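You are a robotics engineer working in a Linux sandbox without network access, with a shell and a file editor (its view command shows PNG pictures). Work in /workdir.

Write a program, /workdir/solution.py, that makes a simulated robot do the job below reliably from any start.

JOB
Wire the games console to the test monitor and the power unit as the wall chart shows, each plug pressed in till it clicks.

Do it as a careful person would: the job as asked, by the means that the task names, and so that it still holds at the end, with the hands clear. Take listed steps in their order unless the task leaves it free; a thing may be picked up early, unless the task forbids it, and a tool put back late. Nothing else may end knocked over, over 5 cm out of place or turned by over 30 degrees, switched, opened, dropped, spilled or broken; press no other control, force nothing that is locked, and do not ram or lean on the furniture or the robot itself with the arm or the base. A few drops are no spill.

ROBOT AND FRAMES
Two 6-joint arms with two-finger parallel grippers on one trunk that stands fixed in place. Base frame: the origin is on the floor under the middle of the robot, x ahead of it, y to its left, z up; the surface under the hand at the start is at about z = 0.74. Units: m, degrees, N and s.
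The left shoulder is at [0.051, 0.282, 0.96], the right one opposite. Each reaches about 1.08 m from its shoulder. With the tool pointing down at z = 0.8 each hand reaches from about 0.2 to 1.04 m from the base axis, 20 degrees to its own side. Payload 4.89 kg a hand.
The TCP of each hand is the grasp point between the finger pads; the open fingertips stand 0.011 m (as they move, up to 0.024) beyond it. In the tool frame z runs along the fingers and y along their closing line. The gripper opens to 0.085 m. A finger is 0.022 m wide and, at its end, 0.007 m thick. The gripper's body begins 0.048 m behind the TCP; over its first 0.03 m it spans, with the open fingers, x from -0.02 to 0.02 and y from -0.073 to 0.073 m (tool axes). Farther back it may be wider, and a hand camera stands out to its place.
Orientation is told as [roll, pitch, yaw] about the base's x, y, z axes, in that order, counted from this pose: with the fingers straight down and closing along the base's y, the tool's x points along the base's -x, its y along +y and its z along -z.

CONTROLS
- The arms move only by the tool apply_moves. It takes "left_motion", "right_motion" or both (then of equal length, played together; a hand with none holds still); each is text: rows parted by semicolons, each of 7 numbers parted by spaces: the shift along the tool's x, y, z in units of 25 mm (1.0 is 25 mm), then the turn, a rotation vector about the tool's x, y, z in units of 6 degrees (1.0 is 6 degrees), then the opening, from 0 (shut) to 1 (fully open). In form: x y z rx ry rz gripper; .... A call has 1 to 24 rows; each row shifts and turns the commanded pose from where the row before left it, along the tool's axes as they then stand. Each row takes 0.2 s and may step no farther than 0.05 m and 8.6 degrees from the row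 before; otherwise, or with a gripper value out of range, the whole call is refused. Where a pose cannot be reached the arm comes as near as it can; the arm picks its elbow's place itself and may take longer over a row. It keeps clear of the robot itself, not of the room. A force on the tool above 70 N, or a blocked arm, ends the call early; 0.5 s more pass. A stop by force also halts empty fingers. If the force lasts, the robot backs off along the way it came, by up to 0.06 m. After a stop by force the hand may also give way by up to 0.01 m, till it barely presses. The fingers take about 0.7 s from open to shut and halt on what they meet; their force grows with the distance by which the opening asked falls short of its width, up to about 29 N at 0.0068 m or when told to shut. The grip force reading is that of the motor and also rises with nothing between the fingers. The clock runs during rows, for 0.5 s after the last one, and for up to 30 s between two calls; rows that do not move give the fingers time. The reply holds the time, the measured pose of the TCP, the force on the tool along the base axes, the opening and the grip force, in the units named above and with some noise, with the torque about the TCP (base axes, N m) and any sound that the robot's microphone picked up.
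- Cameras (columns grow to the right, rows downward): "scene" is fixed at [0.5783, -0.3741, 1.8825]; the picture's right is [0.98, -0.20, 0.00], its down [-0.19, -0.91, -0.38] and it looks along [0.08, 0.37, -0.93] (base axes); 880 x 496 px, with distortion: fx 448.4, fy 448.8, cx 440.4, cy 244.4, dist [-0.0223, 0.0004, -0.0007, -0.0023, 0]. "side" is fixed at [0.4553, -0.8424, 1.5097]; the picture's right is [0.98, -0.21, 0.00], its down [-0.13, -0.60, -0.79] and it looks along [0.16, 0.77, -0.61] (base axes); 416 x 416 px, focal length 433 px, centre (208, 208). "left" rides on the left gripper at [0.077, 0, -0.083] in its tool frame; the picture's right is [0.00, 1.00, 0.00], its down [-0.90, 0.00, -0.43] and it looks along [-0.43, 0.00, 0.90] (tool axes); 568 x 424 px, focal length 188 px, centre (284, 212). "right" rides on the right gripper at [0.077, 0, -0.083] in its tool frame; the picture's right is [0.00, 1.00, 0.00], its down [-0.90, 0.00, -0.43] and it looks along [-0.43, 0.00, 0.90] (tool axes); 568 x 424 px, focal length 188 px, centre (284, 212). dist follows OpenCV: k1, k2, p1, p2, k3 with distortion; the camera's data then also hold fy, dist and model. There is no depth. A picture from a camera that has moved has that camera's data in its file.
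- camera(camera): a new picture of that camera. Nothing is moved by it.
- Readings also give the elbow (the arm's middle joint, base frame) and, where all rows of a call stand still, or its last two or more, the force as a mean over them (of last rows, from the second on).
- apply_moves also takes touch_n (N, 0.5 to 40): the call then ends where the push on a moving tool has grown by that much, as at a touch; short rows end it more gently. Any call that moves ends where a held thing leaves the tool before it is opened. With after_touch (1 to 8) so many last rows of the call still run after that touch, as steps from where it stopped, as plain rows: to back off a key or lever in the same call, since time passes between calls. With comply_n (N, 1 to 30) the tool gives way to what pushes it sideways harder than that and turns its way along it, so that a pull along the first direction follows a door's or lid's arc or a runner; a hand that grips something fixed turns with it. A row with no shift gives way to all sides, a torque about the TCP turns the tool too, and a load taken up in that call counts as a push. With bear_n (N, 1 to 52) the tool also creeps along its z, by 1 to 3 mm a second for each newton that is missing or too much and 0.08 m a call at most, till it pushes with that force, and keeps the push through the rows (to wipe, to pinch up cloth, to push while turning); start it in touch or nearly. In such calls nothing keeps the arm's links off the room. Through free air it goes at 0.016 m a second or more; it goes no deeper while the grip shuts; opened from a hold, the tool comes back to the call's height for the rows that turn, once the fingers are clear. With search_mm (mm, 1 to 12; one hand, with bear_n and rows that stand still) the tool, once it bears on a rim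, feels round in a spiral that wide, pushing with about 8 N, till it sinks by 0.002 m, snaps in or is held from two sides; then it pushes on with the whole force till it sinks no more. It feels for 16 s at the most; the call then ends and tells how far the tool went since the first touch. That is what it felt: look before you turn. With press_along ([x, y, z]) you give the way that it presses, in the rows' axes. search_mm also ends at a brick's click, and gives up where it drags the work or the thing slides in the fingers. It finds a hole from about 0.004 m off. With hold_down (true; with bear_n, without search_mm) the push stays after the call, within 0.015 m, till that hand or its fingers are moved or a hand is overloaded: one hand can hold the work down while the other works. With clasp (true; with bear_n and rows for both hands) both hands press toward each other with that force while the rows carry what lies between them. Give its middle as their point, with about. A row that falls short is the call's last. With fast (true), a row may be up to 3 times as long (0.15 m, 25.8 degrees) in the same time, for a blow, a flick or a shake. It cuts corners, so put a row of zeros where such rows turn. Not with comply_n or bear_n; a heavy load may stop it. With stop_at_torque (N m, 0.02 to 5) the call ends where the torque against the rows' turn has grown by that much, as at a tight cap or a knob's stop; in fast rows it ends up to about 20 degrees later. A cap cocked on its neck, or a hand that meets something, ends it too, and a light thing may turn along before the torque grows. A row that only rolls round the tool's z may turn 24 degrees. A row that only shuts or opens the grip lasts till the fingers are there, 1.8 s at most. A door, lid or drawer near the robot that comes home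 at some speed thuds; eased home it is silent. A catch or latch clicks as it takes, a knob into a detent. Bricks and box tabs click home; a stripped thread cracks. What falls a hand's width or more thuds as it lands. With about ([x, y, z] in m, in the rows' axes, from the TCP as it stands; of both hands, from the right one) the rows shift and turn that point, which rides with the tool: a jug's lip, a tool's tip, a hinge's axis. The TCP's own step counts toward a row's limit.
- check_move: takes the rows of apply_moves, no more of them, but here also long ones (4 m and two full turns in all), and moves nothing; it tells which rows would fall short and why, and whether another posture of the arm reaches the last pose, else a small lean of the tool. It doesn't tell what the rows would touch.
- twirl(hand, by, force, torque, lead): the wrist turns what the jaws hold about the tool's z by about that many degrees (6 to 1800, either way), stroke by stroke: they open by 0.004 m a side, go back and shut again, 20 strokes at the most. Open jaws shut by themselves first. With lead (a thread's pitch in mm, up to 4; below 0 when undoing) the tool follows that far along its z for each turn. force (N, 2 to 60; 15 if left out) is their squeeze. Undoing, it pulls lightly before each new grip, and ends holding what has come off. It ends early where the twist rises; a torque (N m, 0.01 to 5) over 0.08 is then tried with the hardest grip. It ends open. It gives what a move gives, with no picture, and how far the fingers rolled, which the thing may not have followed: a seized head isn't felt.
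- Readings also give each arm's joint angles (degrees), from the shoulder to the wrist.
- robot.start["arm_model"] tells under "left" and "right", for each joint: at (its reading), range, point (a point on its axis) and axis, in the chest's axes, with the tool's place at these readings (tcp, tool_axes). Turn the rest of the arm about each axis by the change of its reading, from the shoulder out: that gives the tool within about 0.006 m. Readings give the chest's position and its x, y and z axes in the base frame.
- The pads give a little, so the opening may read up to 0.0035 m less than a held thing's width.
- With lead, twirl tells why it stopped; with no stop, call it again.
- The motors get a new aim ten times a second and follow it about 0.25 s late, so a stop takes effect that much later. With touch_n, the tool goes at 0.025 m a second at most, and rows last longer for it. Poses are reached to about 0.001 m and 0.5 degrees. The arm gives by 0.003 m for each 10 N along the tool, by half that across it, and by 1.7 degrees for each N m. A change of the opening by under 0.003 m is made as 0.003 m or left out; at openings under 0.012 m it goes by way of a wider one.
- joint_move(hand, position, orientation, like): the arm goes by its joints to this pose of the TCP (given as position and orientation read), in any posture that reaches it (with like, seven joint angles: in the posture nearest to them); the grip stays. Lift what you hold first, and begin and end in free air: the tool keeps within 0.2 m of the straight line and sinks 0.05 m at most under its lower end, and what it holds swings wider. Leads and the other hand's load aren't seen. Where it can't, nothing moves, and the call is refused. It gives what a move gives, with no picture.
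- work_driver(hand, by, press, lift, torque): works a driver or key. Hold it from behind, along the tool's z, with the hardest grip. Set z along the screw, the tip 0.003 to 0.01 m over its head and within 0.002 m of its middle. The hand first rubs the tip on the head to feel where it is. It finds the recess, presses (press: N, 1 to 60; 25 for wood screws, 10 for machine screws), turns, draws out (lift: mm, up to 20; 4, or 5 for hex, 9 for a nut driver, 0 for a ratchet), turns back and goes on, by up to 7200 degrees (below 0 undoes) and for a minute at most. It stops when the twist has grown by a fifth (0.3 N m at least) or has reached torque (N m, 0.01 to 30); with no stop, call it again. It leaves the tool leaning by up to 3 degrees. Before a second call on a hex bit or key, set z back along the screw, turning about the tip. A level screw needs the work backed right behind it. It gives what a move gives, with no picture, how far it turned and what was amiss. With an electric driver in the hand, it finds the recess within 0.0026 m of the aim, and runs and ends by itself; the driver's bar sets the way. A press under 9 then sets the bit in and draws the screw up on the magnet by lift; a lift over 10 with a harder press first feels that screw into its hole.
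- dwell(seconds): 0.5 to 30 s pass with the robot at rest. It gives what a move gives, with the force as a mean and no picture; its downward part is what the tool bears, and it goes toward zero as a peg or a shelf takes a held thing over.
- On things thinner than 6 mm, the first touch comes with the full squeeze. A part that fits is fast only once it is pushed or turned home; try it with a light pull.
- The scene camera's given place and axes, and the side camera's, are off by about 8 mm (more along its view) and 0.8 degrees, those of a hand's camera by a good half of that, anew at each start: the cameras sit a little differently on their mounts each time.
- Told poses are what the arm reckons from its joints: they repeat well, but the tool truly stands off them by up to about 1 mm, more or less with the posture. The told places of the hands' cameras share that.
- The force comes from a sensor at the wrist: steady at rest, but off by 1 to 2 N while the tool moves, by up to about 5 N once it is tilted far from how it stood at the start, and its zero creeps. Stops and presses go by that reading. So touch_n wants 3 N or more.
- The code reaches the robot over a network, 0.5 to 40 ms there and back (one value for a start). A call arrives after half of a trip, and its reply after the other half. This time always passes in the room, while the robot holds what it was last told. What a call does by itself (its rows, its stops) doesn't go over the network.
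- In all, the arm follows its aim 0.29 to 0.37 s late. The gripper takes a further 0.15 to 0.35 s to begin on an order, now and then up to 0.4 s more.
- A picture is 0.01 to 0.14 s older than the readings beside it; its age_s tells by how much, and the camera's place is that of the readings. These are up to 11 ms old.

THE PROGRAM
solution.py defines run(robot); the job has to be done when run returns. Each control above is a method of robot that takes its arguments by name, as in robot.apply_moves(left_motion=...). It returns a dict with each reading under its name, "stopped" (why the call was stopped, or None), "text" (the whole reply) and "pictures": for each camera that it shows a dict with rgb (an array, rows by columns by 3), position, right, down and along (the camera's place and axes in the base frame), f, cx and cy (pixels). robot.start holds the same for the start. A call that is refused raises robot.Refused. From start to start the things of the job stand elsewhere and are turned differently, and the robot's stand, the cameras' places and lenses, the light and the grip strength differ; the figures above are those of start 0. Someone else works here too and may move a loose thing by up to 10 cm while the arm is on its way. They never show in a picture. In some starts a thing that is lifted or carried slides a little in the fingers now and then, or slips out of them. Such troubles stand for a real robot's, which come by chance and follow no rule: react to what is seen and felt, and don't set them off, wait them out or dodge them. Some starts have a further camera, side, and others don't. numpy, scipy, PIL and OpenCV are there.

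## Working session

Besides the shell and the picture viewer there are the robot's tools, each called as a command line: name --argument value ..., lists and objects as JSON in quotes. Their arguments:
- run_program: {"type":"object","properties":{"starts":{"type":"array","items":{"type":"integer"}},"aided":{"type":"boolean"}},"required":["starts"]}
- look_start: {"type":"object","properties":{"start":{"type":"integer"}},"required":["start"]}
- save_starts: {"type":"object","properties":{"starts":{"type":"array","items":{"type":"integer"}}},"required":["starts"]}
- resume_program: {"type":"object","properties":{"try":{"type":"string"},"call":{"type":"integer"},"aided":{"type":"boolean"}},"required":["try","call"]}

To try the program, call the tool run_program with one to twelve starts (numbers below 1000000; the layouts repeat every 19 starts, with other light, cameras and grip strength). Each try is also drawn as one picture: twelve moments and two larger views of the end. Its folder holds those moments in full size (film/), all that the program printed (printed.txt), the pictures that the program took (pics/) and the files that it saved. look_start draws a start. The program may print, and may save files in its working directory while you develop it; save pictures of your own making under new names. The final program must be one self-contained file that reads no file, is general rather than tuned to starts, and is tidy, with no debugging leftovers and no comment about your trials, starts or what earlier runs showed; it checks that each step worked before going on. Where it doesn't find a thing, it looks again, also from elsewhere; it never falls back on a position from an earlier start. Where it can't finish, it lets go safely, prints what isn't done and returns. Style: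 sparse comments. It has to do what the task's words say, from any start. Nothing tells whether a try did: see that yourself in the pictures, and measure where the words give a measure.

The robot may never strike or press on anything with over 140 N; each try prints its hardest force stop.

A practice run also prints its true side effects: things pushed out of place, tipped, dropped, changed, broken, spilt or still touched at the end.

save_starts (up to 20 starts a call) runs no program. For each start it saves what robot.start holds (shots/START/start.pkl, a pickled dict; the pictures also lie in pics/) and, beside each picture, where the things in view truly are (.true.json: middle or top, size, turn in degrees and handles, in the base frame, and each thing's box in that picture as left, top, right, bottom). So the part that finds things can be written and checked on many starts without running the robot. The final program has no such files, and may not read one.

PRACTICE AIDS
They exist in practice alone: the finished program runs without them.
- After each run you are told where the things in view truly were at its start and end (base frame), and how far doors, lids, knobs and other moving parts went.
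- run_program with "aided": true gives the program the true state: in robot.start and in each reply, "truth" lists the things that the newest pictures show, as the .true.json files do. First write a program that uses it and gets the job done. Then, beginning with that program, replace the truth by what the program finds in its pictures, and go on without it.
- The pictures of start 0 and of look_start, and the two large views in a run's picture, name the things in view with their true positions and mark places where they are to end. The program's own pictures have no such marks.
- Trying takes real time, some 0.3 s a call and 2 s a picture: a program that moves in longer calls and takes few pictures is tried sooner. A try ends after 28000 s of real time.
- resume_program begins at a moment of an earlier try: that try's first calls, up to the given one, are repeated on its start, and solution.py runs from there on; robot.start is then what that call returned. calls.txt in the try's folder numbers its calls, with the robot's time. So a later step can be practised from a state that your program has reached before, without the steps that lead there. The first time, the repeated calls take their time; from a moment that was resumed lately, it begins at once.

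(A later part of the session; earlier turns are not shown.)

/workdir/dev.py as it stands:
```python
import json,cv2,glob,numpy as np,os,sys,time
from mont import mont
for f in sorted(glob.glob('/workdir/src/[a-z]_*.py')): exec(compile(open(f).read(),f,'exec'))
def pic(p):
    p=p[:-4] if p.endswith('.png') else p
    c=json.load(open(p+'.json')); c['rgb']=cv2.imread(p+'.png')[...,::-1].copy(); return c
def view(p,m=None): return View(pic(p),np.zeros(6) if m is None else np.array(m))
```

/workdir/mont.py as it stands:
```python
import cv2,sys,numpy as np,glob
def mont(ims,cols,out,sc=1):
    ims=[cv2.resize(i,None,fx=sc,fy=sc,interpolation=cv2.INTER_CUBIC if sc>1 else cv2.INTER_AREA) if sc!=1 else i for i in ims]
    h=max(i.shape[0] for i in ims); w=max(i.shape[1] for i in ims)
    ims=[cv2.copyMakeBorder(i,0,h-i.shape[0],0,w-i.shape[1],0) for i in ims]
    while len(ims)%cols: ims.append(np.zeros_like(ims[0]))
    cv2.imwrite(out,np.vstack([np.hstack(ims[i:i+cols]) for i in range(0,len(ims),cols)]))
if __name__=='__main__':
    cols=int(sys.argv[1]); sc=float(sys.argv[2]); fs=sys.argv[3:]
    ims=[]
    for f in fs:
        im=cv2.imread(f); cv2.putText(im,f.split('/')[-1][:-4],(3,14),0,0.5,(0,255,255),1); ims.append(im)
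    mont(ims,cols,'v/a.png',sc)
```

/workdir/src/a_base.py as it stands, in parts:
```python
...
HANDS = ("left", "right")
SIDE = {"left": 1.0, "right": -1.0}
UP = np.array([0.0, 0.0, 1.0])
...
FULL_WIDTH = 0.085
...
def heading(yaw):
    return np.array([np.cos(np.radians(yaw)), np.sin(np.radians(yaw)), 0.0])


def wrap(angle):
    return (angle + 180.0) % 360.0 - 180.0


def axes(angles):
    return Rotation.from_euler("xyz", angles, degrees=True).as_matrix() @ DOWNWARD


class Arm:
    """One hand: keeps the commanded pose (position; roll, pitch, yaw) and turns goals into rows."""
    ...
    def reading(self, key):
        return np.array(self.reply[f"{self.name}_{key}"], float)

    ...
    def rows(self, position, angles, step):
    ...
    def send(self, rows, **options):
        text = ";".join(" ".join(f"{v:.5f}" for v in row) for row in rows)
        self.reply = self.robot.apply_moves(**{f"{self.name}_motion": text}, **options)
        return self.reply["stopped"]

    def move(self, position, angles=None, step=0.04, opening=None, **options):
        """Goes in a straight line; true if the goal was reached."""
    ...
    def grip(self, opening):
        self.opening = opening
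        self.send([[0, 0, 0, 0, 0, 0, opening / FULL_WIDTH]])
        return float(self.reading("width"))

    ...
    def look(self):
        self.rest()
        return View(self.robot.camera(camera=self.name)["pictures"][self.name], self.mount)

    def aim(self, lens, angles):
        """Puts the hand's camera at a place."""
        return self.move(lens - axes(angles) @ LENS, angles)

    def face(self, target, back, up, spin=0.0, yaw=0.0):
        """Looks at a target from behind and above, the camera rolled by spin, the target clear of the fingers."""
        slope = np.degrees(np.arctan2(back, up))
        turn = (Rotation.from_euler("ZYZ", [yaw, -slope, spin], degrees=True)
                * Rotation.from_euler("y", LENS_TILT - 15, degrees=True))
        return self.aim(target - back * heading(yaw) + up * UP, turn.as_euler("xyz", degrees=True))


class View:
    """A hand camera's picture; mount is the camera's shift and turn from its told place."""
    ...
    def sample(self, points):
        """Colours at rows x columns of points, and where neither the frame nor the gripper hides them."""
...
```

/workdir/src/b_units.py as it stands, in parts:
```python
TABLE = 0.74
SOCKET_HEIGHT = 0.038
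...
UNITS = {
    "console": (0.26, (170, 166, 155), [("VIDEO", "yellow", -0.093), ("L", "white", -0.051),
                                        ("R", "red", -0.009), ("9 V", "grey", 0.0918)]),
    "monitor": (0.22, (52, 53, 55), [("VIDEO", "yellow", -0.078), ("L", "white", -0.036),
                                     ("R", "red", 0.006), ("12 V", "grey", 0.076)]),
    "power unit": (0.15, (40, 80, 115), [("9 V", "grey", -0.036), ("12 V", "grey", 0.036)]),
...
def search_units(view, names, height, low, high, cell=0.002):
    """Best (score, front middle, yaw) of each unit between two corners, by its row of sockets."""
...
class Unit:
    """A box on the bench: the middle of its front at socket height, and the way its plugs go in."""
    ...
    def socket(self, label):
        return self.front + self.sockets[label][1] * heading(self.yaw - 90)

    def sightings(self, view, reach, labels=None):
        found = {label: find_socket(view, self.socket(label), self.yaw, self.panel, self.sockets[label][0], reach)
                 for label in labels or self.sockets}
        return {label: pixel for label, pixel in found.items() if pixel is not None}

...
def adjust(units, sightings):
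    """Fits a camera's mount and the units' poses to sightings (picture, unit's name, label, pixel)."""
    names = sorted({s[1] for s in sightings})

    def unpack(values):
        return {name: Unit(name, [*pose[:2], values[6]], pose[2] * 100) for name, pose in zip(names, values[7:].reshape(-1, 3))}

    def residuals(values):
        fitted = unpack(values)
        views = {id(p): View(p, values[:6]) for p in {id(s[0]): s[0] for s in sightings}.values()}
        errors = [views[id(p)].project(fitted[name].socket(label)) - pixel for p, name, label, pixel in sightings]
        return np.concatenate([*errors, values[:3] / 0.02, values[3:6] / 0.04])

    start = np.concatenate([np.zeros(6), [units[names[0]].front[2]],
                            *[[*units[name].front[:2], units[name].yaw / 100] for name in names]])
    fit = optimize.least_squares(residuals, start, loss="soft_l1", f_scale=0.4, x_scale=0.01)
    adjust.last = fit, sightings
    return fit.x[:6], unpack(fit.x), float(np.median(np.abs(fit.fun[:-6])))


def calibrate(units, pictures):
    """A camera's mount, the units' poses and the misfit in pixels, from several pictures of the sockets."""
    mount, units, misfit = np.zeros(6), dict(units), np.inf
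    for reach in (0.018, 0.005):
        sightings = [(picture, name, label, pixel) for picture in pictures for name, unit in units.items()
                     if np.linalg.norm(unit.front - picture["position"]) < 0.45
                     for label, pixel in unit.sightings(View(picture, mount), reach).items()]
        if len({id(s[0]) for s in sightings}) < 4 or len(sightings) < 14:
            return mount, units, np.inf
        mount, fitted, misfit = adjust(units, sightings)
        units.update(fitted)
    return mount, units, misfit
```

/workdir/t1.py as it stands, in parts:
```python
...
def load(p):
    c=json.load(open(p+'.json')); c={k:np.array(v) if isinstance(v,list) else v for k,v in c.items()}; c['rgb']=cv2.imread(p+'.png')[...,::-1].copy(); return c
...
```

View /workdir/v/a.png

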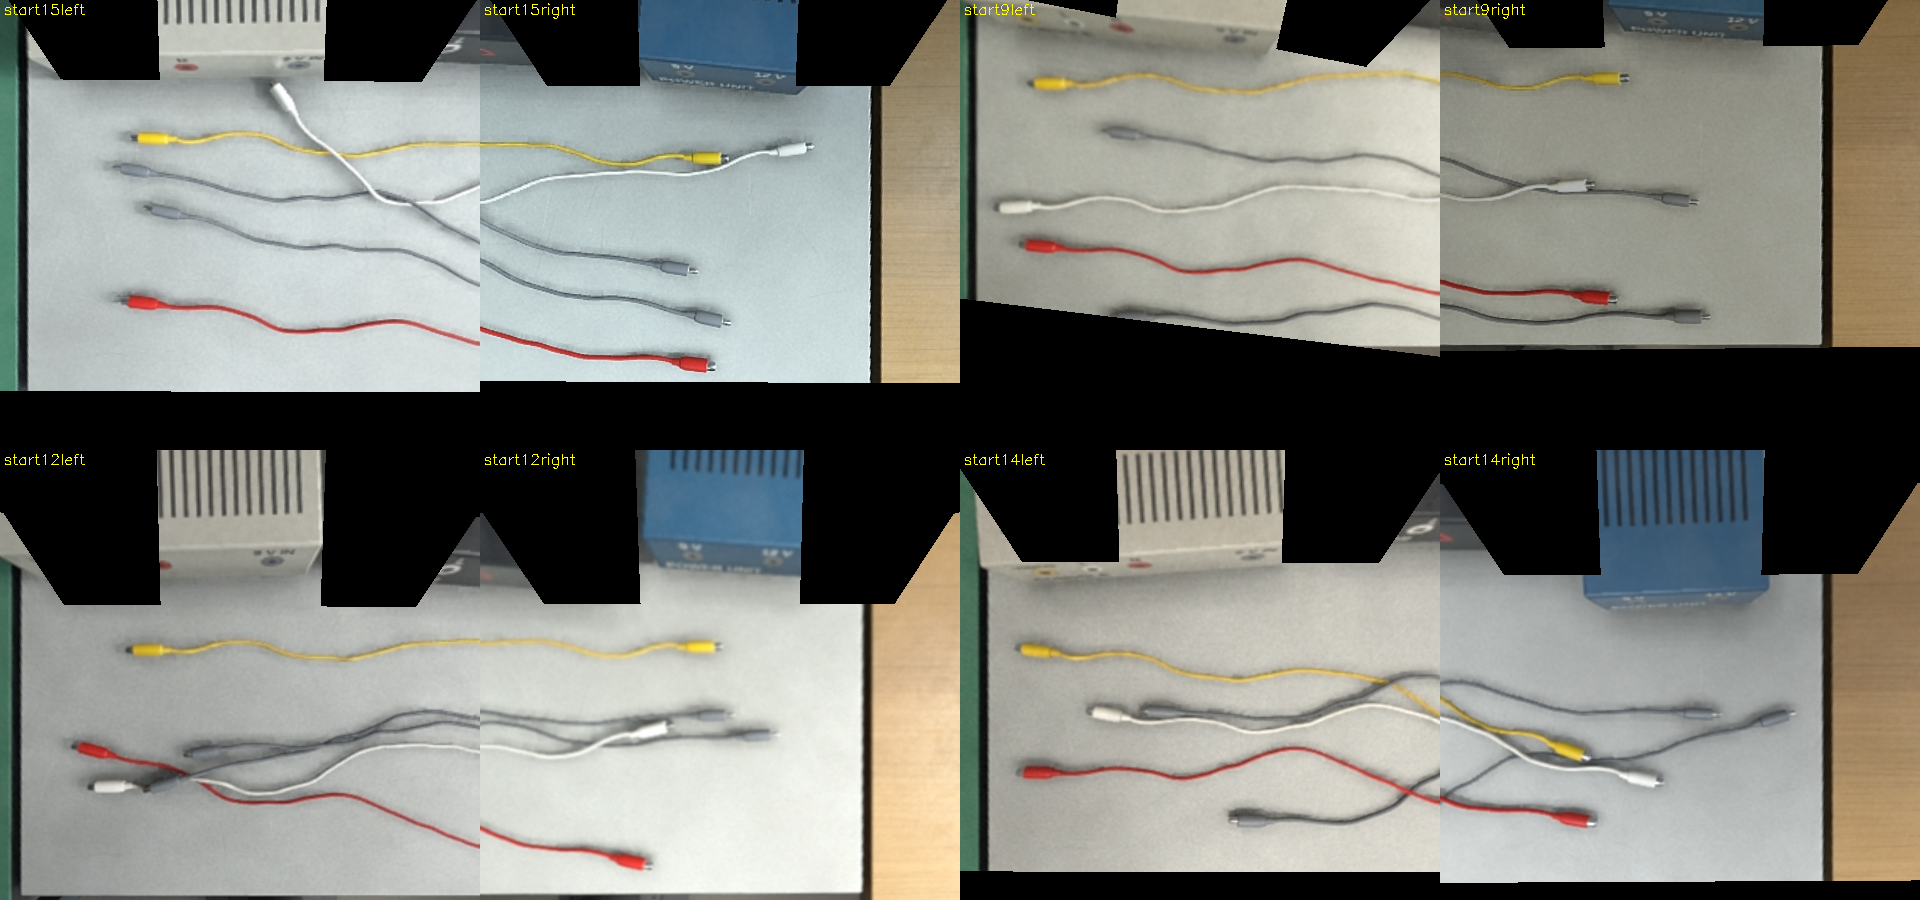

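```bash
cd /workdir && ls runs/012_start14/pics/*left.png; python3 mont.py 3 1 $(ls runs/012_start14/pics/*left.png | sed -n 2,7p); sed -n 1,40p runs/011_start9/calls.txt | cut -c1-200
```

```text
runs/012_start14/pics/000_left.png
runs/012_start14/pics/004_left.png
runs/012_start14/pics/012_left.png
runs/012_start14/pics/015_left.png
runs/012_start14/pics/019_left.png
runs/012_start14/pics/023_left.png
runs/012_start14/pics/026_left.png
runs/012_start14/pics/030_left.png
runs/012_start14/pics/033_left.png
runs/012_start14/pics/037_left.png
1 1.9 s apply_moves
2 3.9 s apply_moves
3 4.9 s dwell
4 4.9 s camera
5 6.7 s dwell
6 6.7 s camera
7 10.0 s apply_moves
8 11.9 s apply_moves
9 12.9 s dwell
10 12.9 s camera
11 16.2 s apply_moves
12 17.3 s dwell
13 17.3 s camera
14 20.6 s apply_moves
15 21.6 s dwell
16 21.6 s camera
17 24.9 s apply_moves
18 26.0 s dwell
19 26.0 s camera
20 30.3 s apply_moves
21 31.4 s dwell
22 31.4 s camera
23 34.9 s apply_moves
24 35.9 s dwell
25 36.0 s camera
26 37.6 s apply_moves
27 38.6 s dwell
28 38.6 s camera
29 40.6 s apply_moves
30 41.6 s dwell
31 41.6 s camera
32 42.7 s apply_moves
33 46.0 s apply_moves
34 48.9 s apply_moves
35 49.9 s dwell
36 49.9 s camera
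37 53.2 s apply_moves
38 54.3 s dwell
39 54.3 s camera
40 57.6 s apply_moves
```

View /workdir/v/a.png

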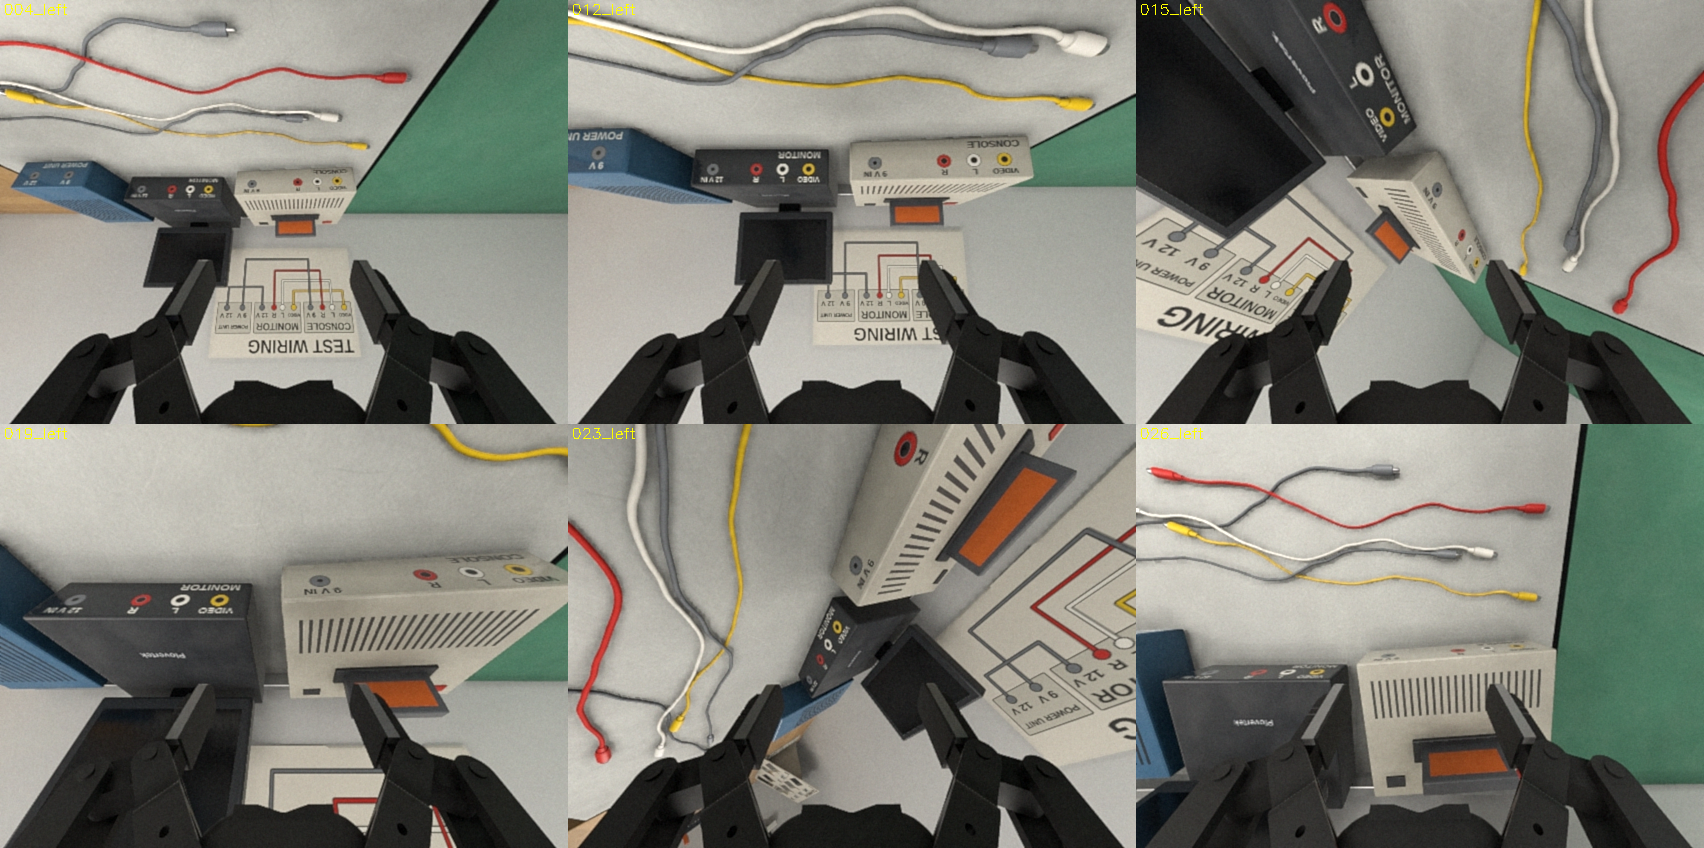

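```bash
cd /workdir && cat > t9.py <<'E'
from dev import *
np.set_printoptions(precision=4,suppress=True,linewidth=200)
d='runs/012_start14/pics/'
best={}
for p in ('004_left','006_right'):
    f=glob.glob(d+'00[4-8]_'+p[4:]+'.png')[0]
    for k,v in search_units(view(f),UNITS,TABLE+SOCKET_HEIGHT,(0.55,-0.75),(1.1,0.55)).items():
        print(p,k,v)
        if k not in best or v[0]>best[k][0]: best[k]=v
units={k:Unit(k,v[1],v[2]) for k,v in best.items()}
for n in ('012','015','019','023'):
    v=view(d+n+'_left')
    for reach in (0.018,0.03):
        print(n,reach,{k:list(u.sightings(v,reach)) for k,u in units.items()})
E
python3 t9.py
```

```text
004_left console (0.9168360829353333, array([0.782, 0.152, 0.778]), np.float64(2.0))
004_left monitor (0.852320671081543, array([ 0.812, -0.132,  0.778]), np.float64(-2.0))
004_left power unit (0.8958446383476257, array([ 0.756, -0.36 ,  0.778]), np.float64(-4.0))
006_right console (0.9432708024978638, array([0.774, 0.166, 0.778]), np.float64(4.0))
006_right monitor (0.9072167277336121, array([ 0.806, -0.114,  0.778]), np.float64(0.0))
006_right power unit (0.9224902391433716, array([ 0.748, -0.334,  0.778]), np.float64(0.0))
012 0.018 {'console': ['VIDEO', 'L', 'R', '9 V'], 'monitor': ['VIDEO', 'L', 'R', '12 V'], 'power unit': ['9 V']}
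012 0.03 {'console': ['VIDEO', 'L', 'R', '9 V'], 'monitor': ['VIDEO', 'L', 'R', '12 V'], 'power unit': ['9 V']}
015 0.018 {'console': ['R', '9 V'], 'monitor': ['VIDEO', 'L'], 'power unit': []}
015 0.03 {'console': ['R', '9 V'], 'monitor': ['VIDEO', 'L'], 'power unit': []}
019 0.018 {'console': ['VIDEO', 'L', 'R', '9 V'], 'monitor': ['VIDEO', 'L', 'R', '12 V'], 'power unit': []}
019 0.03 {'console': ['VIDEO', 'L', 'R', '9 V'], 'monitor': ['VIDEO', 'L', 'R', '12 V'], 'power unit': []}
023 0.018 {'console': [], 'monitor': [], 'power unit': []}
023 0.03 {'console': ['9 V'], 'monitor': ['VIDEO', 'L', '12 V'], 'power unit': []}
```

```bash
cd /workdir && python3 - <<'E'
import re
s=open('src/b_units.py').read()
s=s.replace("    adjust.last = fit, sightings\n","")
s=s.replace('''    for reach in (0.018, 0.005):''','''    for reach in (0.03, 0.012, 0.005):''')
s=s.replace('''        if len({id(s[0]) for s in sightings}) < 4 or len(sightings) < 14:
            return mount, units, np.inf
        mount, fitted, misfit = adjust(units, sightings)
        units.update(fitted)
''','''        if len(sightings) < 10:
            return mount, units, np.inf
        mount, fitted, misfit = adjust(units, sightings)
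        units.update(fitted)
    if len({id(s[0]) for s in sightings}) < 4:
        misfit = np.inf
''')
open('src/b_units.py','w').write(s)
E
cat >> t9.py <<'E'
t=time.time(); m,f,r=calibrate(units,[pic(d+n+'_left') for n in ('012','015','019','023')]); print(m,r,time.time()-t,{k:(u.front,u.yaw) for k,u in f.items()})
E
python3 t9.py | tail -1
cat > src/run_x.py <<'E'

np.set_printoptions(precision=4,suppress=True,linewidth=200)
def park(a): a.move([0.45,-0.07+SIDE[a.name]*0.55,1.0],[0,0,0],opening=FULL_WIDTH)
def heard(a):
    t=a.reply['text']; i=t.find('heard'); return t[i:i+30].split('\n')[0] if i>=0 else ''
def shove(a,u):
    d=heading(0)
    p=u.front-0.035*d; p[2]=0.797
    a.move(p+0.1*UP,[0,-15,0],opening=0); a.move(p)
    along=list(axes(a.angles).T@d)
    for k in range(3):
        a.send([[0]*7]*12,bear_n=28,press_along=along)
        print('shove',u.name,a.reading('position'),a.reading('orientation'),a.reading('ft_force'),a.reply['stopped'],a.reply['clock'])
        if a.reading('ft_force')[0]<-24: break
    a.position=a.reading('position'); x=a.position[0]
    a.move(a.position-0.03*d); a.move(a.position+0.1*UP,opening=FULL_WIDTH)
    return Unit(u.name,[x+0.016,*u.front[1:]],0)
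def run(robot):
    arms={h:Arm(robot,h) for h in HANDS}
    best={}
    for a in arms.values(): a.aim(np.array([0.42,-0.07+SIDE[a.name]*0.2,1.0]),[0,-42,0])
    for a in arms.values():
        for k,v in search_units(a.look(),UNITS,TABLE+SOCKET_HEIGHT,(0.55,-0.75),(1.1,0.55)).items():
            if k not in best or v[0]>best[k][0]: best[k]=v
    units={k:Unit(k,v[1],v[2]) for k,v in best.items()}
    L,R=arms['left'],arms['right']
    park(R)
    units['console']=shove(L,units['console']); units['monitor']=shove(L,units['monitor']); park(L)
    units['power unit']=shove(R,units['power unit'])
    plugs=[t for t in robot.start['truth'] if 'plug' in t['name']]
    for h,other,names,pick,sock in (('right','left',('monitor','power unit'),-1,('power unit','9 V')),('left','right',('console','monitor'),4,('console','R'))):
        a=arms[h]; park(arms[other])
        T=np.mean([units[n].front for n in names],0)
        P=[]
        for back,up,spin,yaw in ((0.28,0.12,0,0),(0.21,0.14,45,30),(0.11,0.17,0,0),(0.21,0.14,-45,-30)):
            a.face(T,back,up,spin,yaw); P.append(a.look().picture)
        a.mount,fit,res=calibrate(units,P)
        units.update({n:fit[n] for n in names})
        print(h,a.mount,res,{n:(fit[n].front,round(fit[n].yaw,2)) for n in names})
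        t=plugs[pick]; c=np.array(t['centre']); yaw=wrap(t['yaw']+90); yaw=yaw if yaw*SIDE[h]>0 else wrap(yaw+180)
        g=c-0.008*heading(yaw); g[2]=0.775
        a.move(g+0.1*UP,[0,0,yaw],opening=0.022); a.move(g)
        a.move(g-0.02*UP,step=0.002,touch_n=4); print('touch',a.position,a.reading('ft_force'))
        z0=a.position[2]
        g[2]=z0+0.002; a.move(g); print('w',a.grip(0)); a.move(g+0.06*UP)
        u=units[sock[0]]; s=u.socket(sock[1]); d=heading(u.yaw); side=heading(u.yaw+90)
        b=s.copy(); b[2]=z0+0.002+0.032; print('socket',s,'tcp z',b[2])
        a.move(b-0.06*d+0.03*UP,[0,0,u.yaw]); a.move(b-0.032*d); a.look()
        for dy,dz in [(0,0),(1,0),(2,0),(3,0),(-1,0),(-2,0),(-3,0),(0,1),(0,2),(0,3),(0,-1),(0,-2),(0,-3)]:
            o=(dy*side+dz*UP)/1000
            a.move(b-0.03*d+o,[0,0,u.yaw])
            a.move(b-0.012*d+o,step=0.001,touch_n=4)
            p=a.reading('position'); print(dy,dz,'depth %.1f'%((p-b)@d*1000),'off',np.round([(p-b)@side*1000,(p-b)[2]*1000],1),np.round(a.reading('ft_force'),1),heard(a))
            a.move(b-0.03*d+o)
        a.move(b-0.03*d,[0,0,u.yaw]); a.look()
        for k in np.arange(-0.026,-0.005,0.001):
            a.position=b+(k-0.001)*d if k>-0.026 else a.position
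            a.angles=np.array([0,0,u.yaw])
            a.send(a.rows(b+k*d,a.angles,0.04)+[[0]*7]*2)
            p=a.reading('position'); print('cmd %.0f at %.1f'%(k*1000,(p-b)@d*1000),np.round(a.reading('ft_force'),1),a.reading('orientation'),heard(a))
            a.position=b+k*d
            if a.reading('ft_force')[0]<-50 or a.reply['stopped']: break
        a.look()
        a.move(a.reading('position')-0.001*d); a.grip(0.022); a.move(a.position+0.06*UP); a.look(); a.move(a.position+0.06*UP)
    park(L)
    R.move([0.6,-0.07,0.9],[0,0,0],opening=0.022)
    L.aim(np.array([0.6,0.10,0.92]),[0,-64.5,-90]); R.move(R.position,[0,0,90]); L.look()
E
cat src/a_base.py src/b_units.py src/run_x.py > solution.py
```

```text
[ 0.0003 -0.0075 -0.0001 -0.0023  0.0081  0.0017] 0.060128715569589986 1.4475178718566895 {'console': (array([0.7695, 0.155 , 0.7784]), 4.026585232138142), 'monitor': (array([ 0.7999, -0.1192,  0.7784]), -0.03294754475852334), 'power unit': (array([ 0.7418, -0.3362,  0.7784]), 1.2508625373900732)}
```

run_program --starts '[5]' --aided true

```text
start 5: the program ran to its end; ended at 309 s after 222 calls; force stops 0; side effects: none; picture: runs/013_start5/film.png
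truly, at the start (base frame, m): yellow phono lead middle [0.756, -0.051, 0.743]; yellow phono plug middle [0.756, 0.209, 0.746], turned -180.0 degrees; yellow phono plug middle [0.757, -0.312, 0.746], turned -180.0 degrees; white phono lead middle [0.781, 0.018, 0.743]; white phono plug middle [0.78, 0.278, 0.746], turned -180.0 degrees; white phono plug middle [0.784, -0.243, 0.746], turned -180.0 degrees; red phono lead middle [0.641, -0.015, 0.743]; red phono plug middle [0.606, 0.243, 0.746], turned -172.0 degrees; red phono plug middle [0.679, -0.273, 0.746], turned -172.0 degrees; grey supply lead middle [0.703, -0.11, 0.743]; grey supply plug middle [0.681, 0.151, 0.746], turned -175.0 degrees; grey supply plug middle [0.727, -0.37, 0.746], turned -175.0 degrees; grey supply lead middle [0.557, -0.044, 0.743]; grey supply plug middle [0.531, 0.216, 0.746], turned -174.0 degrees; grey supply plug middle [0.586, -0.303, 0.746], turned -174.0 degrees
truly, at the end (base frame, m): yellow phono lead middle [0.756, -0.051, 0.743]; yellow phono plug middle [0.756, 0.209, 0.746], turned -180.0 degrees; yellow phono plug middle [0.757, -0.312, 0.746], turned -180.0 degrees; white phono lead middle [0.781, 0.018, 0.743]; white phono plug middle [0.78, 0.278, 0.746], turned -180.0 degrees; white phono plug middle [0.784, -0.243, 0.746], turned -180.0 degrees; red phono lead middle [0.701, -0.013, 0.75]; red phono plug middle [0.841, 0.168, 0.778], turned 90.0 degrees; red phono plug middle [0.678, -0.264, 0.746], turned -173.0 degrees; grey supply lead middle [0.703, -0.11, 0.743]; grey supply plug middle [0.681, 0.151, 0.746], turned -175.0 degrees; grey supply plug middle [0.727, -0.37, 0.746], turned -175.0 degrees; grey supply lead middle [0.668, -0.123, 0.75];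 grey supply plug middle [0.559, 0.111, 0.746], turned -160.0 degrees; grey supply plug middle [0.839, -0.292, 0.778], turned -97.0 degrees; test monitor middle [0.947, -0.109, 0.864], turned -85.0 degrees
20.6 [-21.3   0.8   5.4] [-0.1  1.1 -6. ] 
cmd -13 at -17.7 [-17.2  -0.3   5.5] [-0.1  0.8 -6.1] heard: snap
cmd -12 at -17.6 [-17.6  -0.3   4.5] [-0.1  0.9 -6.1] 
cmd -11 at -16.4 [-18.    0.6   3.9] [ 0.  1. -6.] 
cmd -10 at -16.4 [-21.5   0.8   4.4] [ 0.   1.  -6.1] 
cmd -9 at -16.3 [-24.8  -0.4   5.1] [-0.1  1.1 -6.1] 
cmd -8 at -16.1 [-28.8   1.1   5. ] [-0.1  1.4 -6. ] 
cmd -7 at -15.6 [-30.9   0.    5.5] [-0.2  1.6 -6.1] 
cmd -6 at -15.5 [-31.6  -0.3   6. ] [-0.2  1.6 -6.1] 
left [ 0.0013 -0.0015 -0.0015  0.0061  0.007   0.0003] 0.07797431548459599 {'console': (array([0.8506, 0.159 , 0.7775]), -0.09), 'monitor': (array([ 0.8414, -0.1189,  0.7775]), 4.98)}
touch [0.6063 0.2353 0.7636] [-0.4  0.2  0.3]
w 0.0116
socket [0.8506 0.168  0.7775] tcp z 0.7976
0 0 depth -23.2 off [-0.4 -0.2] [-0.4  0.4 -0.8] 
1 0 depth -24.0 off [0.8 0.2] [ 0.1 -2.2 -0.1] 
2 0 depth -24.9 off [2.  0.4] [-0.2  0.4 -0.7] 
3 0 depth -25.1 off [ 2.8 -0.2] [-0.4 -0.2 -0.5] 
-1 0 depth -23.3 off [-0.3 -0.3] [-0.7  0.7 -0.6] 
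-2 0 depth -25.0 off [-2.1  0. ] [-0.5  0.  -0.5] 
-3 0 depth -25.2 off [-3.1  0.3] [-0.6  0.4  0. ] 
0 1 depth -23.2 off [-0.2  0.5] [ 0.4  0.1 -1.1] 
0 2 depth -25.0 off [0.2 2.5] [-0.6  0.  -0.6] 
0 3 depth -25.1 off [-0.   3.1] [-0.6  0.9 -0.4] 
0 -1 depth -24.0 off [-0.  -0.8] [-0.2  0.4 -1. ] 
0 -2 depth -24.9 off [ 0.7 -2.5] [-0.7 -0.2 -0.4] 
0 -3 depth -25.2 off [-0.7 -2.7] [-0.7  0.  -0.8] 
cmd -26 at -25.6 [-0.3  0.5 -0.5] [0.  0.1 0.1] 
cmd -25 at -24.6 [-1.4  0.8 -0.7] [0.  0.1 0.1] 
cmd -24 at -24.1 [-1.8 -0.5 -0.5] [0.  0.2 0. ] 
cmd -23 at -23.6 [-4.4  0.7  0.1] [0.  0.3 0.1] 
cmd -22 at -22.8 [-7.1  0.4  1.1] [0.  0.4 0.1] 
cmd -21 at -22.8 [-7.2  0.6  1. ] [0.  0.4 0.1] 
cmd -20 at -22.6 [-10.3   0.7   1.8] [0.  0.6 0.1] 
cmd -19 at -22.5 [-13.7   0.4   2.5] [0.  0.8 0. ] 
cmd -18 at -20.8 [-10.8   0.5   1.4] [0.  0.6 0.1] 
cmd -17 at -19.4 [-10.3  -0.1   1.2] [0.  0.6 0. ] 
cmd -16 at -18.2 [-10.5   0.    0.8] [0.  0.6 0. ] heard: snap
cmd -15 at -17.9 [-10.4   0.6   0.8] [0.  0.6 0.1] 
cmd -14 at -16.7 [-10.7  -0.2   0.9] [0.  0.6 0. ] 
cmd -13 at -16.7 [-14.1  -0.2   1.6] [0.  0.6 0. ] 
cmd -12 at -16.7 [-17.1  -0.4   2.1] [0.  0.7 0. ] 
cmd -11 at -16.6 [-21.5   1.6   3.3] [0.1 0.9 0.1] 
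cmd -10 at -16.5 [-24.5   0.9   3.5] [0.1 1.1 0. ] 
cmd -9 at -16.4 [-27.4   0.5   4.5] [0.1 1.3 0. ] 
cmd -8 at -16.0 [-30.1   2.3   4.7] [0.1 1.5 0. ] 
cmd -7 at -16.0 [-31.    2.3   5.6] [0.2 1.6 0. ] 
cmd -6 at -15.8 [-33.3   1.8   6.3] [0.1 1.8 0. ]
```

```bash
cd /workdir && head -48 runs/013_start5/printed.txt; ls runs/013_start5/pics/*.png | tail -14 | xargs -n1 basename | tr '\n' ' '
```

```text
shove console [0.8349 0.1683 0.7977] [ -0.1 -13.7   0.1] [-27.7   1.2   6.9] None 16.2
shove monitor [ 0.8076 -0.1161  0.7969] [  0.3 -14.1  -0.3] [-20.6   1.    4.7] None 24.9
shove monitor [ 0.8245 -0.1159  0.7971] [  0.3 -14.2  -0.3] [-17.9  -0.1   4.9] None 27.9
shove monitor [ 0.8251 -0.1158  0.7973] [  0.4 -13.8  -0.2] [-27.6   1.6   7.3] None 31.0
shove power unit [ 0.8102 -0.3255  0.7975] [  0.  -14.1  -0.2] [-16.2   0.4   4.2] None 45.6
shove power unit [ 0.8273 -0.3258  0.7978] [  0.  -14.2  -0.1] [-14.8   1.4   3.9] None 48.7
shove power unit [ 0.8278 -0.3259  0.7979] [  0.  -13.4  -0.3] [-29.6   0.3   6. ] None 51.7
right [ 0.0015 -0.0034 -0.0001 -0.0014 -0.0082  0.0018] 0.04098277491189606 {'monitor': (array([ 0.8414, -0.1181,  0.7774]), 5.18), 'power unit': (array([ 0.8436, -0.3283,  0.7774]), -6.16)}
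touch [ 0.5857 -0.2945  0.764 ] [ 0.2 -0.4  0.5]
w 0.0116
socket [ 0.8475 -0.2926  0.7774] tcp z 0.798
0 0 depth -24.4 off [0.  0.7] [ 0.  -0.1 -0.6] 
1 0 depth -24.4 off [ 0.9 -0.4] [-0.2 -0.3 -0.3] 
2 0 depth -25.1 off [1.7 0.7] [ 0.6 -0.5 -0.5] 
3 0 depth -26.3 off [3.1 0.3] [-0.5 -0.4 -0.8] 
-1 0 depth -24.9 off [-0.5 -1. ] [ 0.8  0.8 -0.4] 
-2 0 depth -25.1 off [-2.1  0.3] [ 1.   1.1 -0.8] 
-3 0 depth -26.2 off [-3.4  0. ] [-0.3  0.3 -0.5] 
0 1 depth -24.5 off [0.1 1.1] [ 0.7  0.4 -0.9] 
0 2 depth -25.3 off [-0.1  1.9] [ 0.4  0.1 -1.8] 
0 3 depth -25.6 off [0.7 2.5] [ 0.  -0.4 -1. ] 
0 -1 depth -24.6 off [-0.5 -0.4] [ 0.9  0.5 -1.2] 
0 -2 depth -26.1 off [-0.2 -2.6] [-0.1 -0.7 -0.5] 
0 -3 depth -26.2 off [ 0.2 -2.5] [-0.8  0.1  0. ] 
cmd -26 at -25.9 [ 0.2 -0.3 -0.1] [ 0.  0. -6.] 
cmd -25 at -25.1 [-2.3  0.6  0. ] [ 0.1  0.2 -6. ] 
cmd -24 at -24.7 [-3.8  0.6  0.7] [ 0.1  0.2 -6. ] 
cmd -23 at -24.1 [-5.5 -0.3  1. ] [ 0.   0.3 -6. ] 
cmd -22 at -23.7 [-6.5 -0.2  1.3] [ 0.   0.4 -6. ] 
cmd -21 at -23.7 [-10.2  -0.7   2.8] [ 0.   0.6 -6.1] 
cmd -20 at -22.8 [-10.7  -0.3   3.1] [ 0.   0.5 -6.1] 
cmd -19 at -22.8 [-10.5  -0.4   3.3] [ 0.   0.5 -6.1] 
cmd -18 at -22.3 [-12.7   0.4   3.5] [ 0.   0.7 -6. ] 
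cmd -17 at -21.6 [-16.1  -0.4   4. ] [-0.1  0.8 -6.1] 
cmd -16 at -21.4 [-18.1  -0.7   4.8] [-0.1  0.9 -6.1] 
cmd -15 at -20.7 [-20.    0.2   4.9] [ 0.  1. -6.] 
cmd -14 at -20.6 [-21.3   0.8   5.4] [-0.1  1.1 -6. ] 
cmd -13 at -17.7 [-17.2  -0.3   5.5] [-0.1  0.8 -6.1] heard: snap
cmd -12 at -17.6 [-17.6  -0.3   4.5] [-0.1  0.9 -6.1] 
cmd -11 at -16.4 [-18.    0.6   3.9] [ 0.  1. -6.] 
cmd -10 at -16.4 [-21.5   0.8   4.4] [ 0.   1.  -6.1] 
cmd -9 at -16.3 [-24.8  -0.4   5.1] [-0.1  1.1 -6.1] 
cmd -8 at -16.1 [-28.8   1.1   5. ] [-0.1  1.4 -6. ] 
cmd -7 at -15.6 [-30.9   0.    5.5] [-0.2  1.6 -6.1] 
cmd -6 at -15.5 [-31.6  -0.3   6. ] [-0.2  1.6 -6.1] 
left [ 0.0013 -0.0015 -0.0015  0.0061  0.007   0.0003] 0.07797431548459599 {'console': (array([0.8506, 0.159 , 0.7775]), -0.09), 'monitor': (array([ 0.8414, -0.1189,  0.7775]), 4.98)}
touch [0.6063 0.2353 0.7636] [-0.4  0.2  0.3]
w 0.0116
051_right.png 064_right.png 113_right.png 139_right.png 145_right.png 150_left.png 154_left.png 157_left.png 161_left.png 173_left.png 219_left.png 244_left.png 249_left.png 257_left.png 
```

```bash
cd /workdir && python3 - <<'E'
from dev import *
d='runs/013_start5/pics/'
ims=[cv2.resize(cv2.imread(d+n+'.png')[170:330,204:364],None,fx=3.5,fy=3.5,interpolation=cv2.INTER_CUBIC) for n in ('113_right','139_right','219_left','244_left')]
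ims+=[cv2.imread(d+n+'.png') for n in ('249_left','257_left')]
mont(ims,3,'v/a.png')
E
```

```text
(no output)
```

View /workdir/v/a.png

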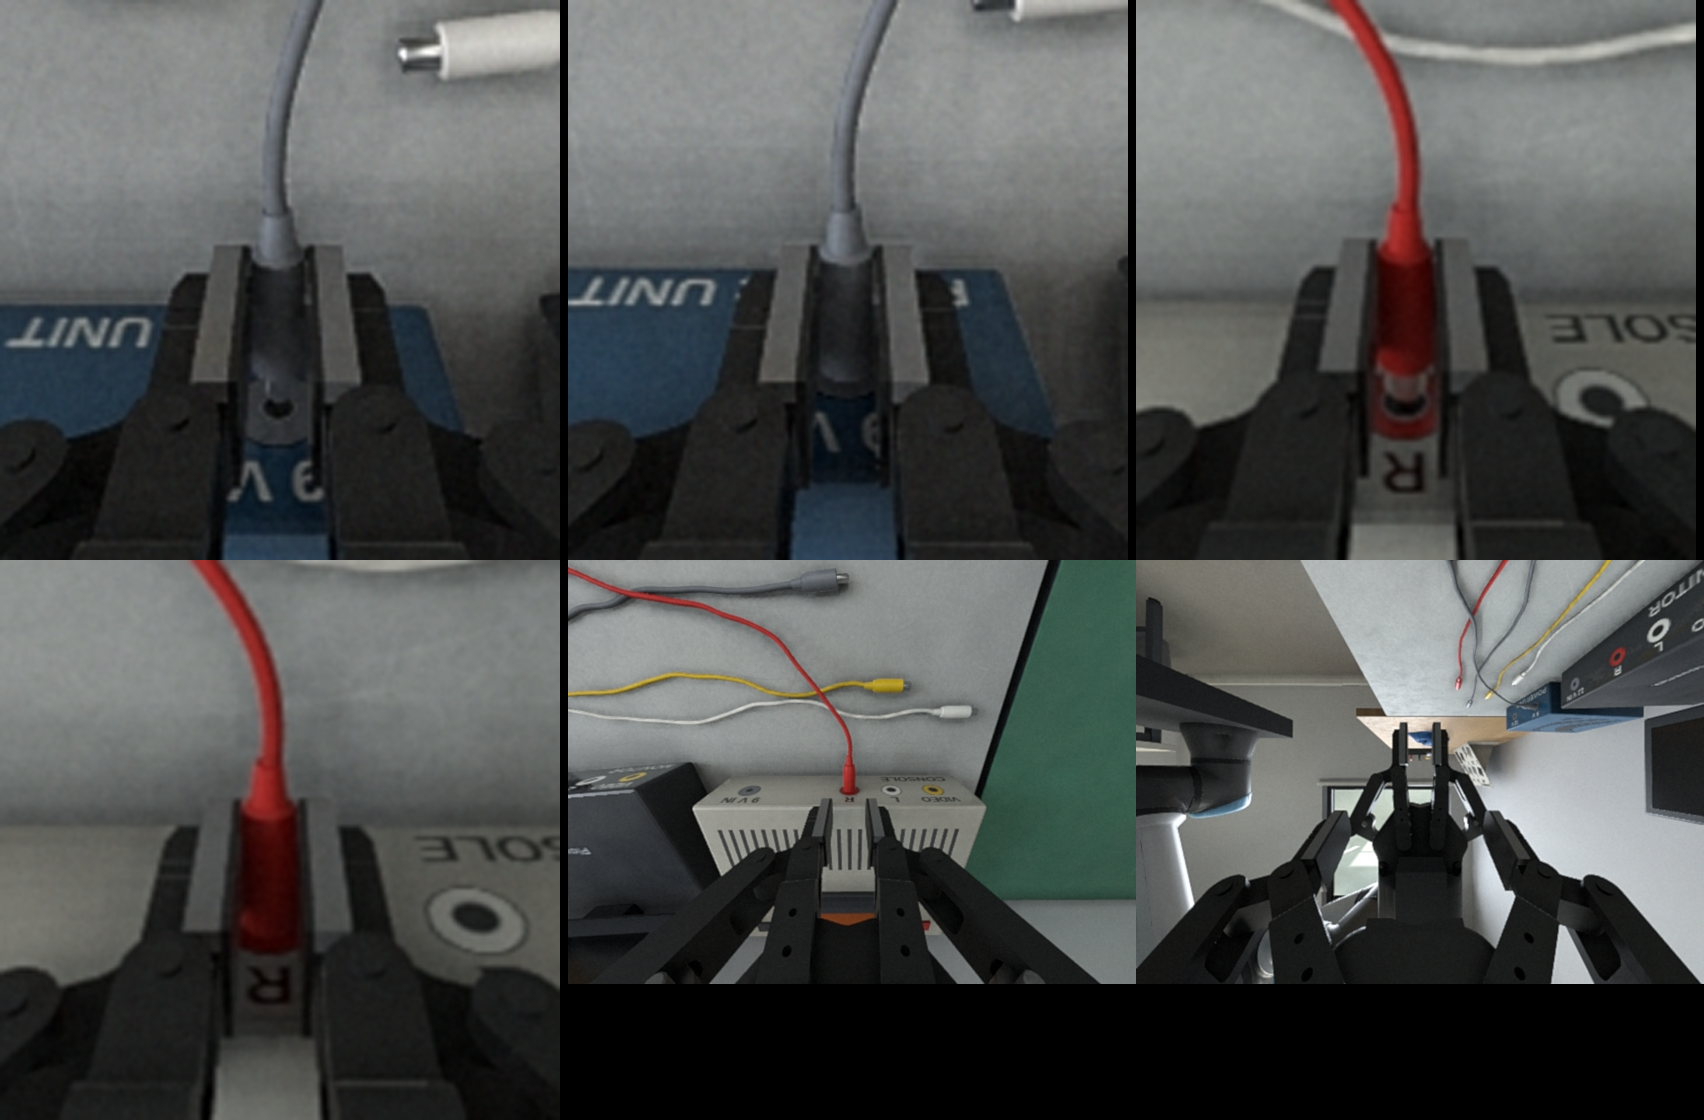

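```bash
cd /workdir && python3 - <<'E'
from dev import *
v=view('runs/013_start5/pics/257_left',[0.0013,-0.0015,-0.0015,0.0061,0.007,0.0003])
c=0.00025
xs=np.arange(-0.08,0.08,c); zs=np.arange(0.14,-0.04,-c)
g=np.zeros((len(zs),len(xs),3)); g[...,0]=0.6+xs[None]; g[...,1]=-0.07; g[...,2]=0.9+zs[:,None]
col,_=v.sample(g); im=np.clip((col/255)**0.6*255,0,255)[...,::-1].astype(np.uint8).copy()
for k in range(-8,9): cv2.line(im,(int((k*0.01+0.08)/c),0),(int((k*0.01+0.08)/c),len(zs)),(0,255,255) if k==0 else (0,160,0),1)
for k in range(-3,14):
    r=int((0.14-(k*0.01-0.024))/c); cv2.line(im,(0,r),(len(xs),r),(0,255,255) if k==0 else (0,160,0),1); cv2.putText(im,str(k*10),(2,r),0,0.4,(0,0,255))
cv2.imwrite('v/a.png',im)
E
```

```text
(no output)
```

View /workdir/v/a.png

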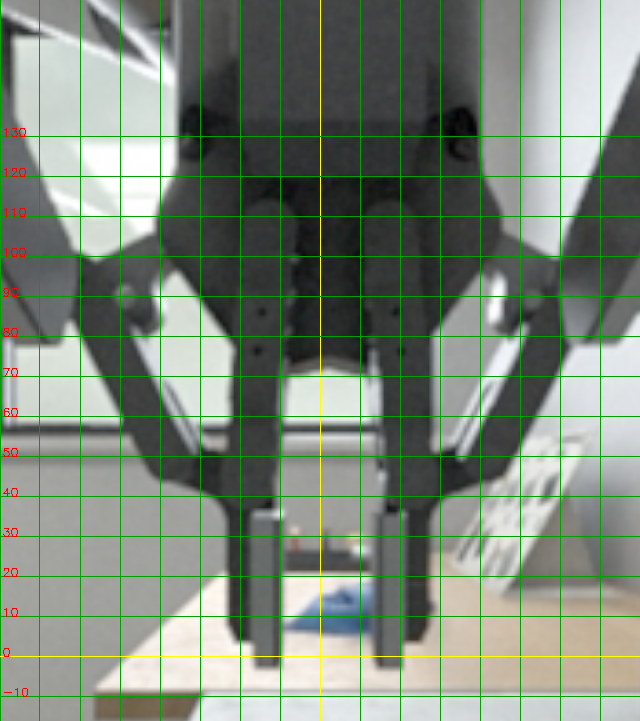

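```bash
cd /workdir
cat > t8.py <<'E'
from dev import *
import pickle
ims=[]
for d in sorted(glob.glob('runs/01[12]_start*/log.pkl')):
    log=pickle.load(open(d,'rb'))
    for h,p,t in log['close']:
        v=View(p,log[h][0]); c=0.0004
        yaw=wrap(t['yaw']+90); yaw=yaw if yaw*SIDE[h]>0 else wrap(yaw+180)
        a=np.arange(0.035,-0.055,-c); b=np.arange(0.03,-0.03,-c)
        g=np.array(t['centre'])+a[:,None,None]*heading(yaw)+b[None,:,None]*heading(yaw+90)
        col,seen=v.sample(g); col[~seen]=0
        im=col[...,::-1].astype(np.uint8).copy(); cv2.putText(im,d[14:-8]+h[0],(3,14),0,0.5,(0,255,255),1)
        cv2.drawMarker(im,(75,87),(0,0,255),cv2.MARKER_CROSS,8)
        ims.append(im)
mont(ims,12,'v/a.png')
E
python3 t8.py
```

```text
(no output)
```

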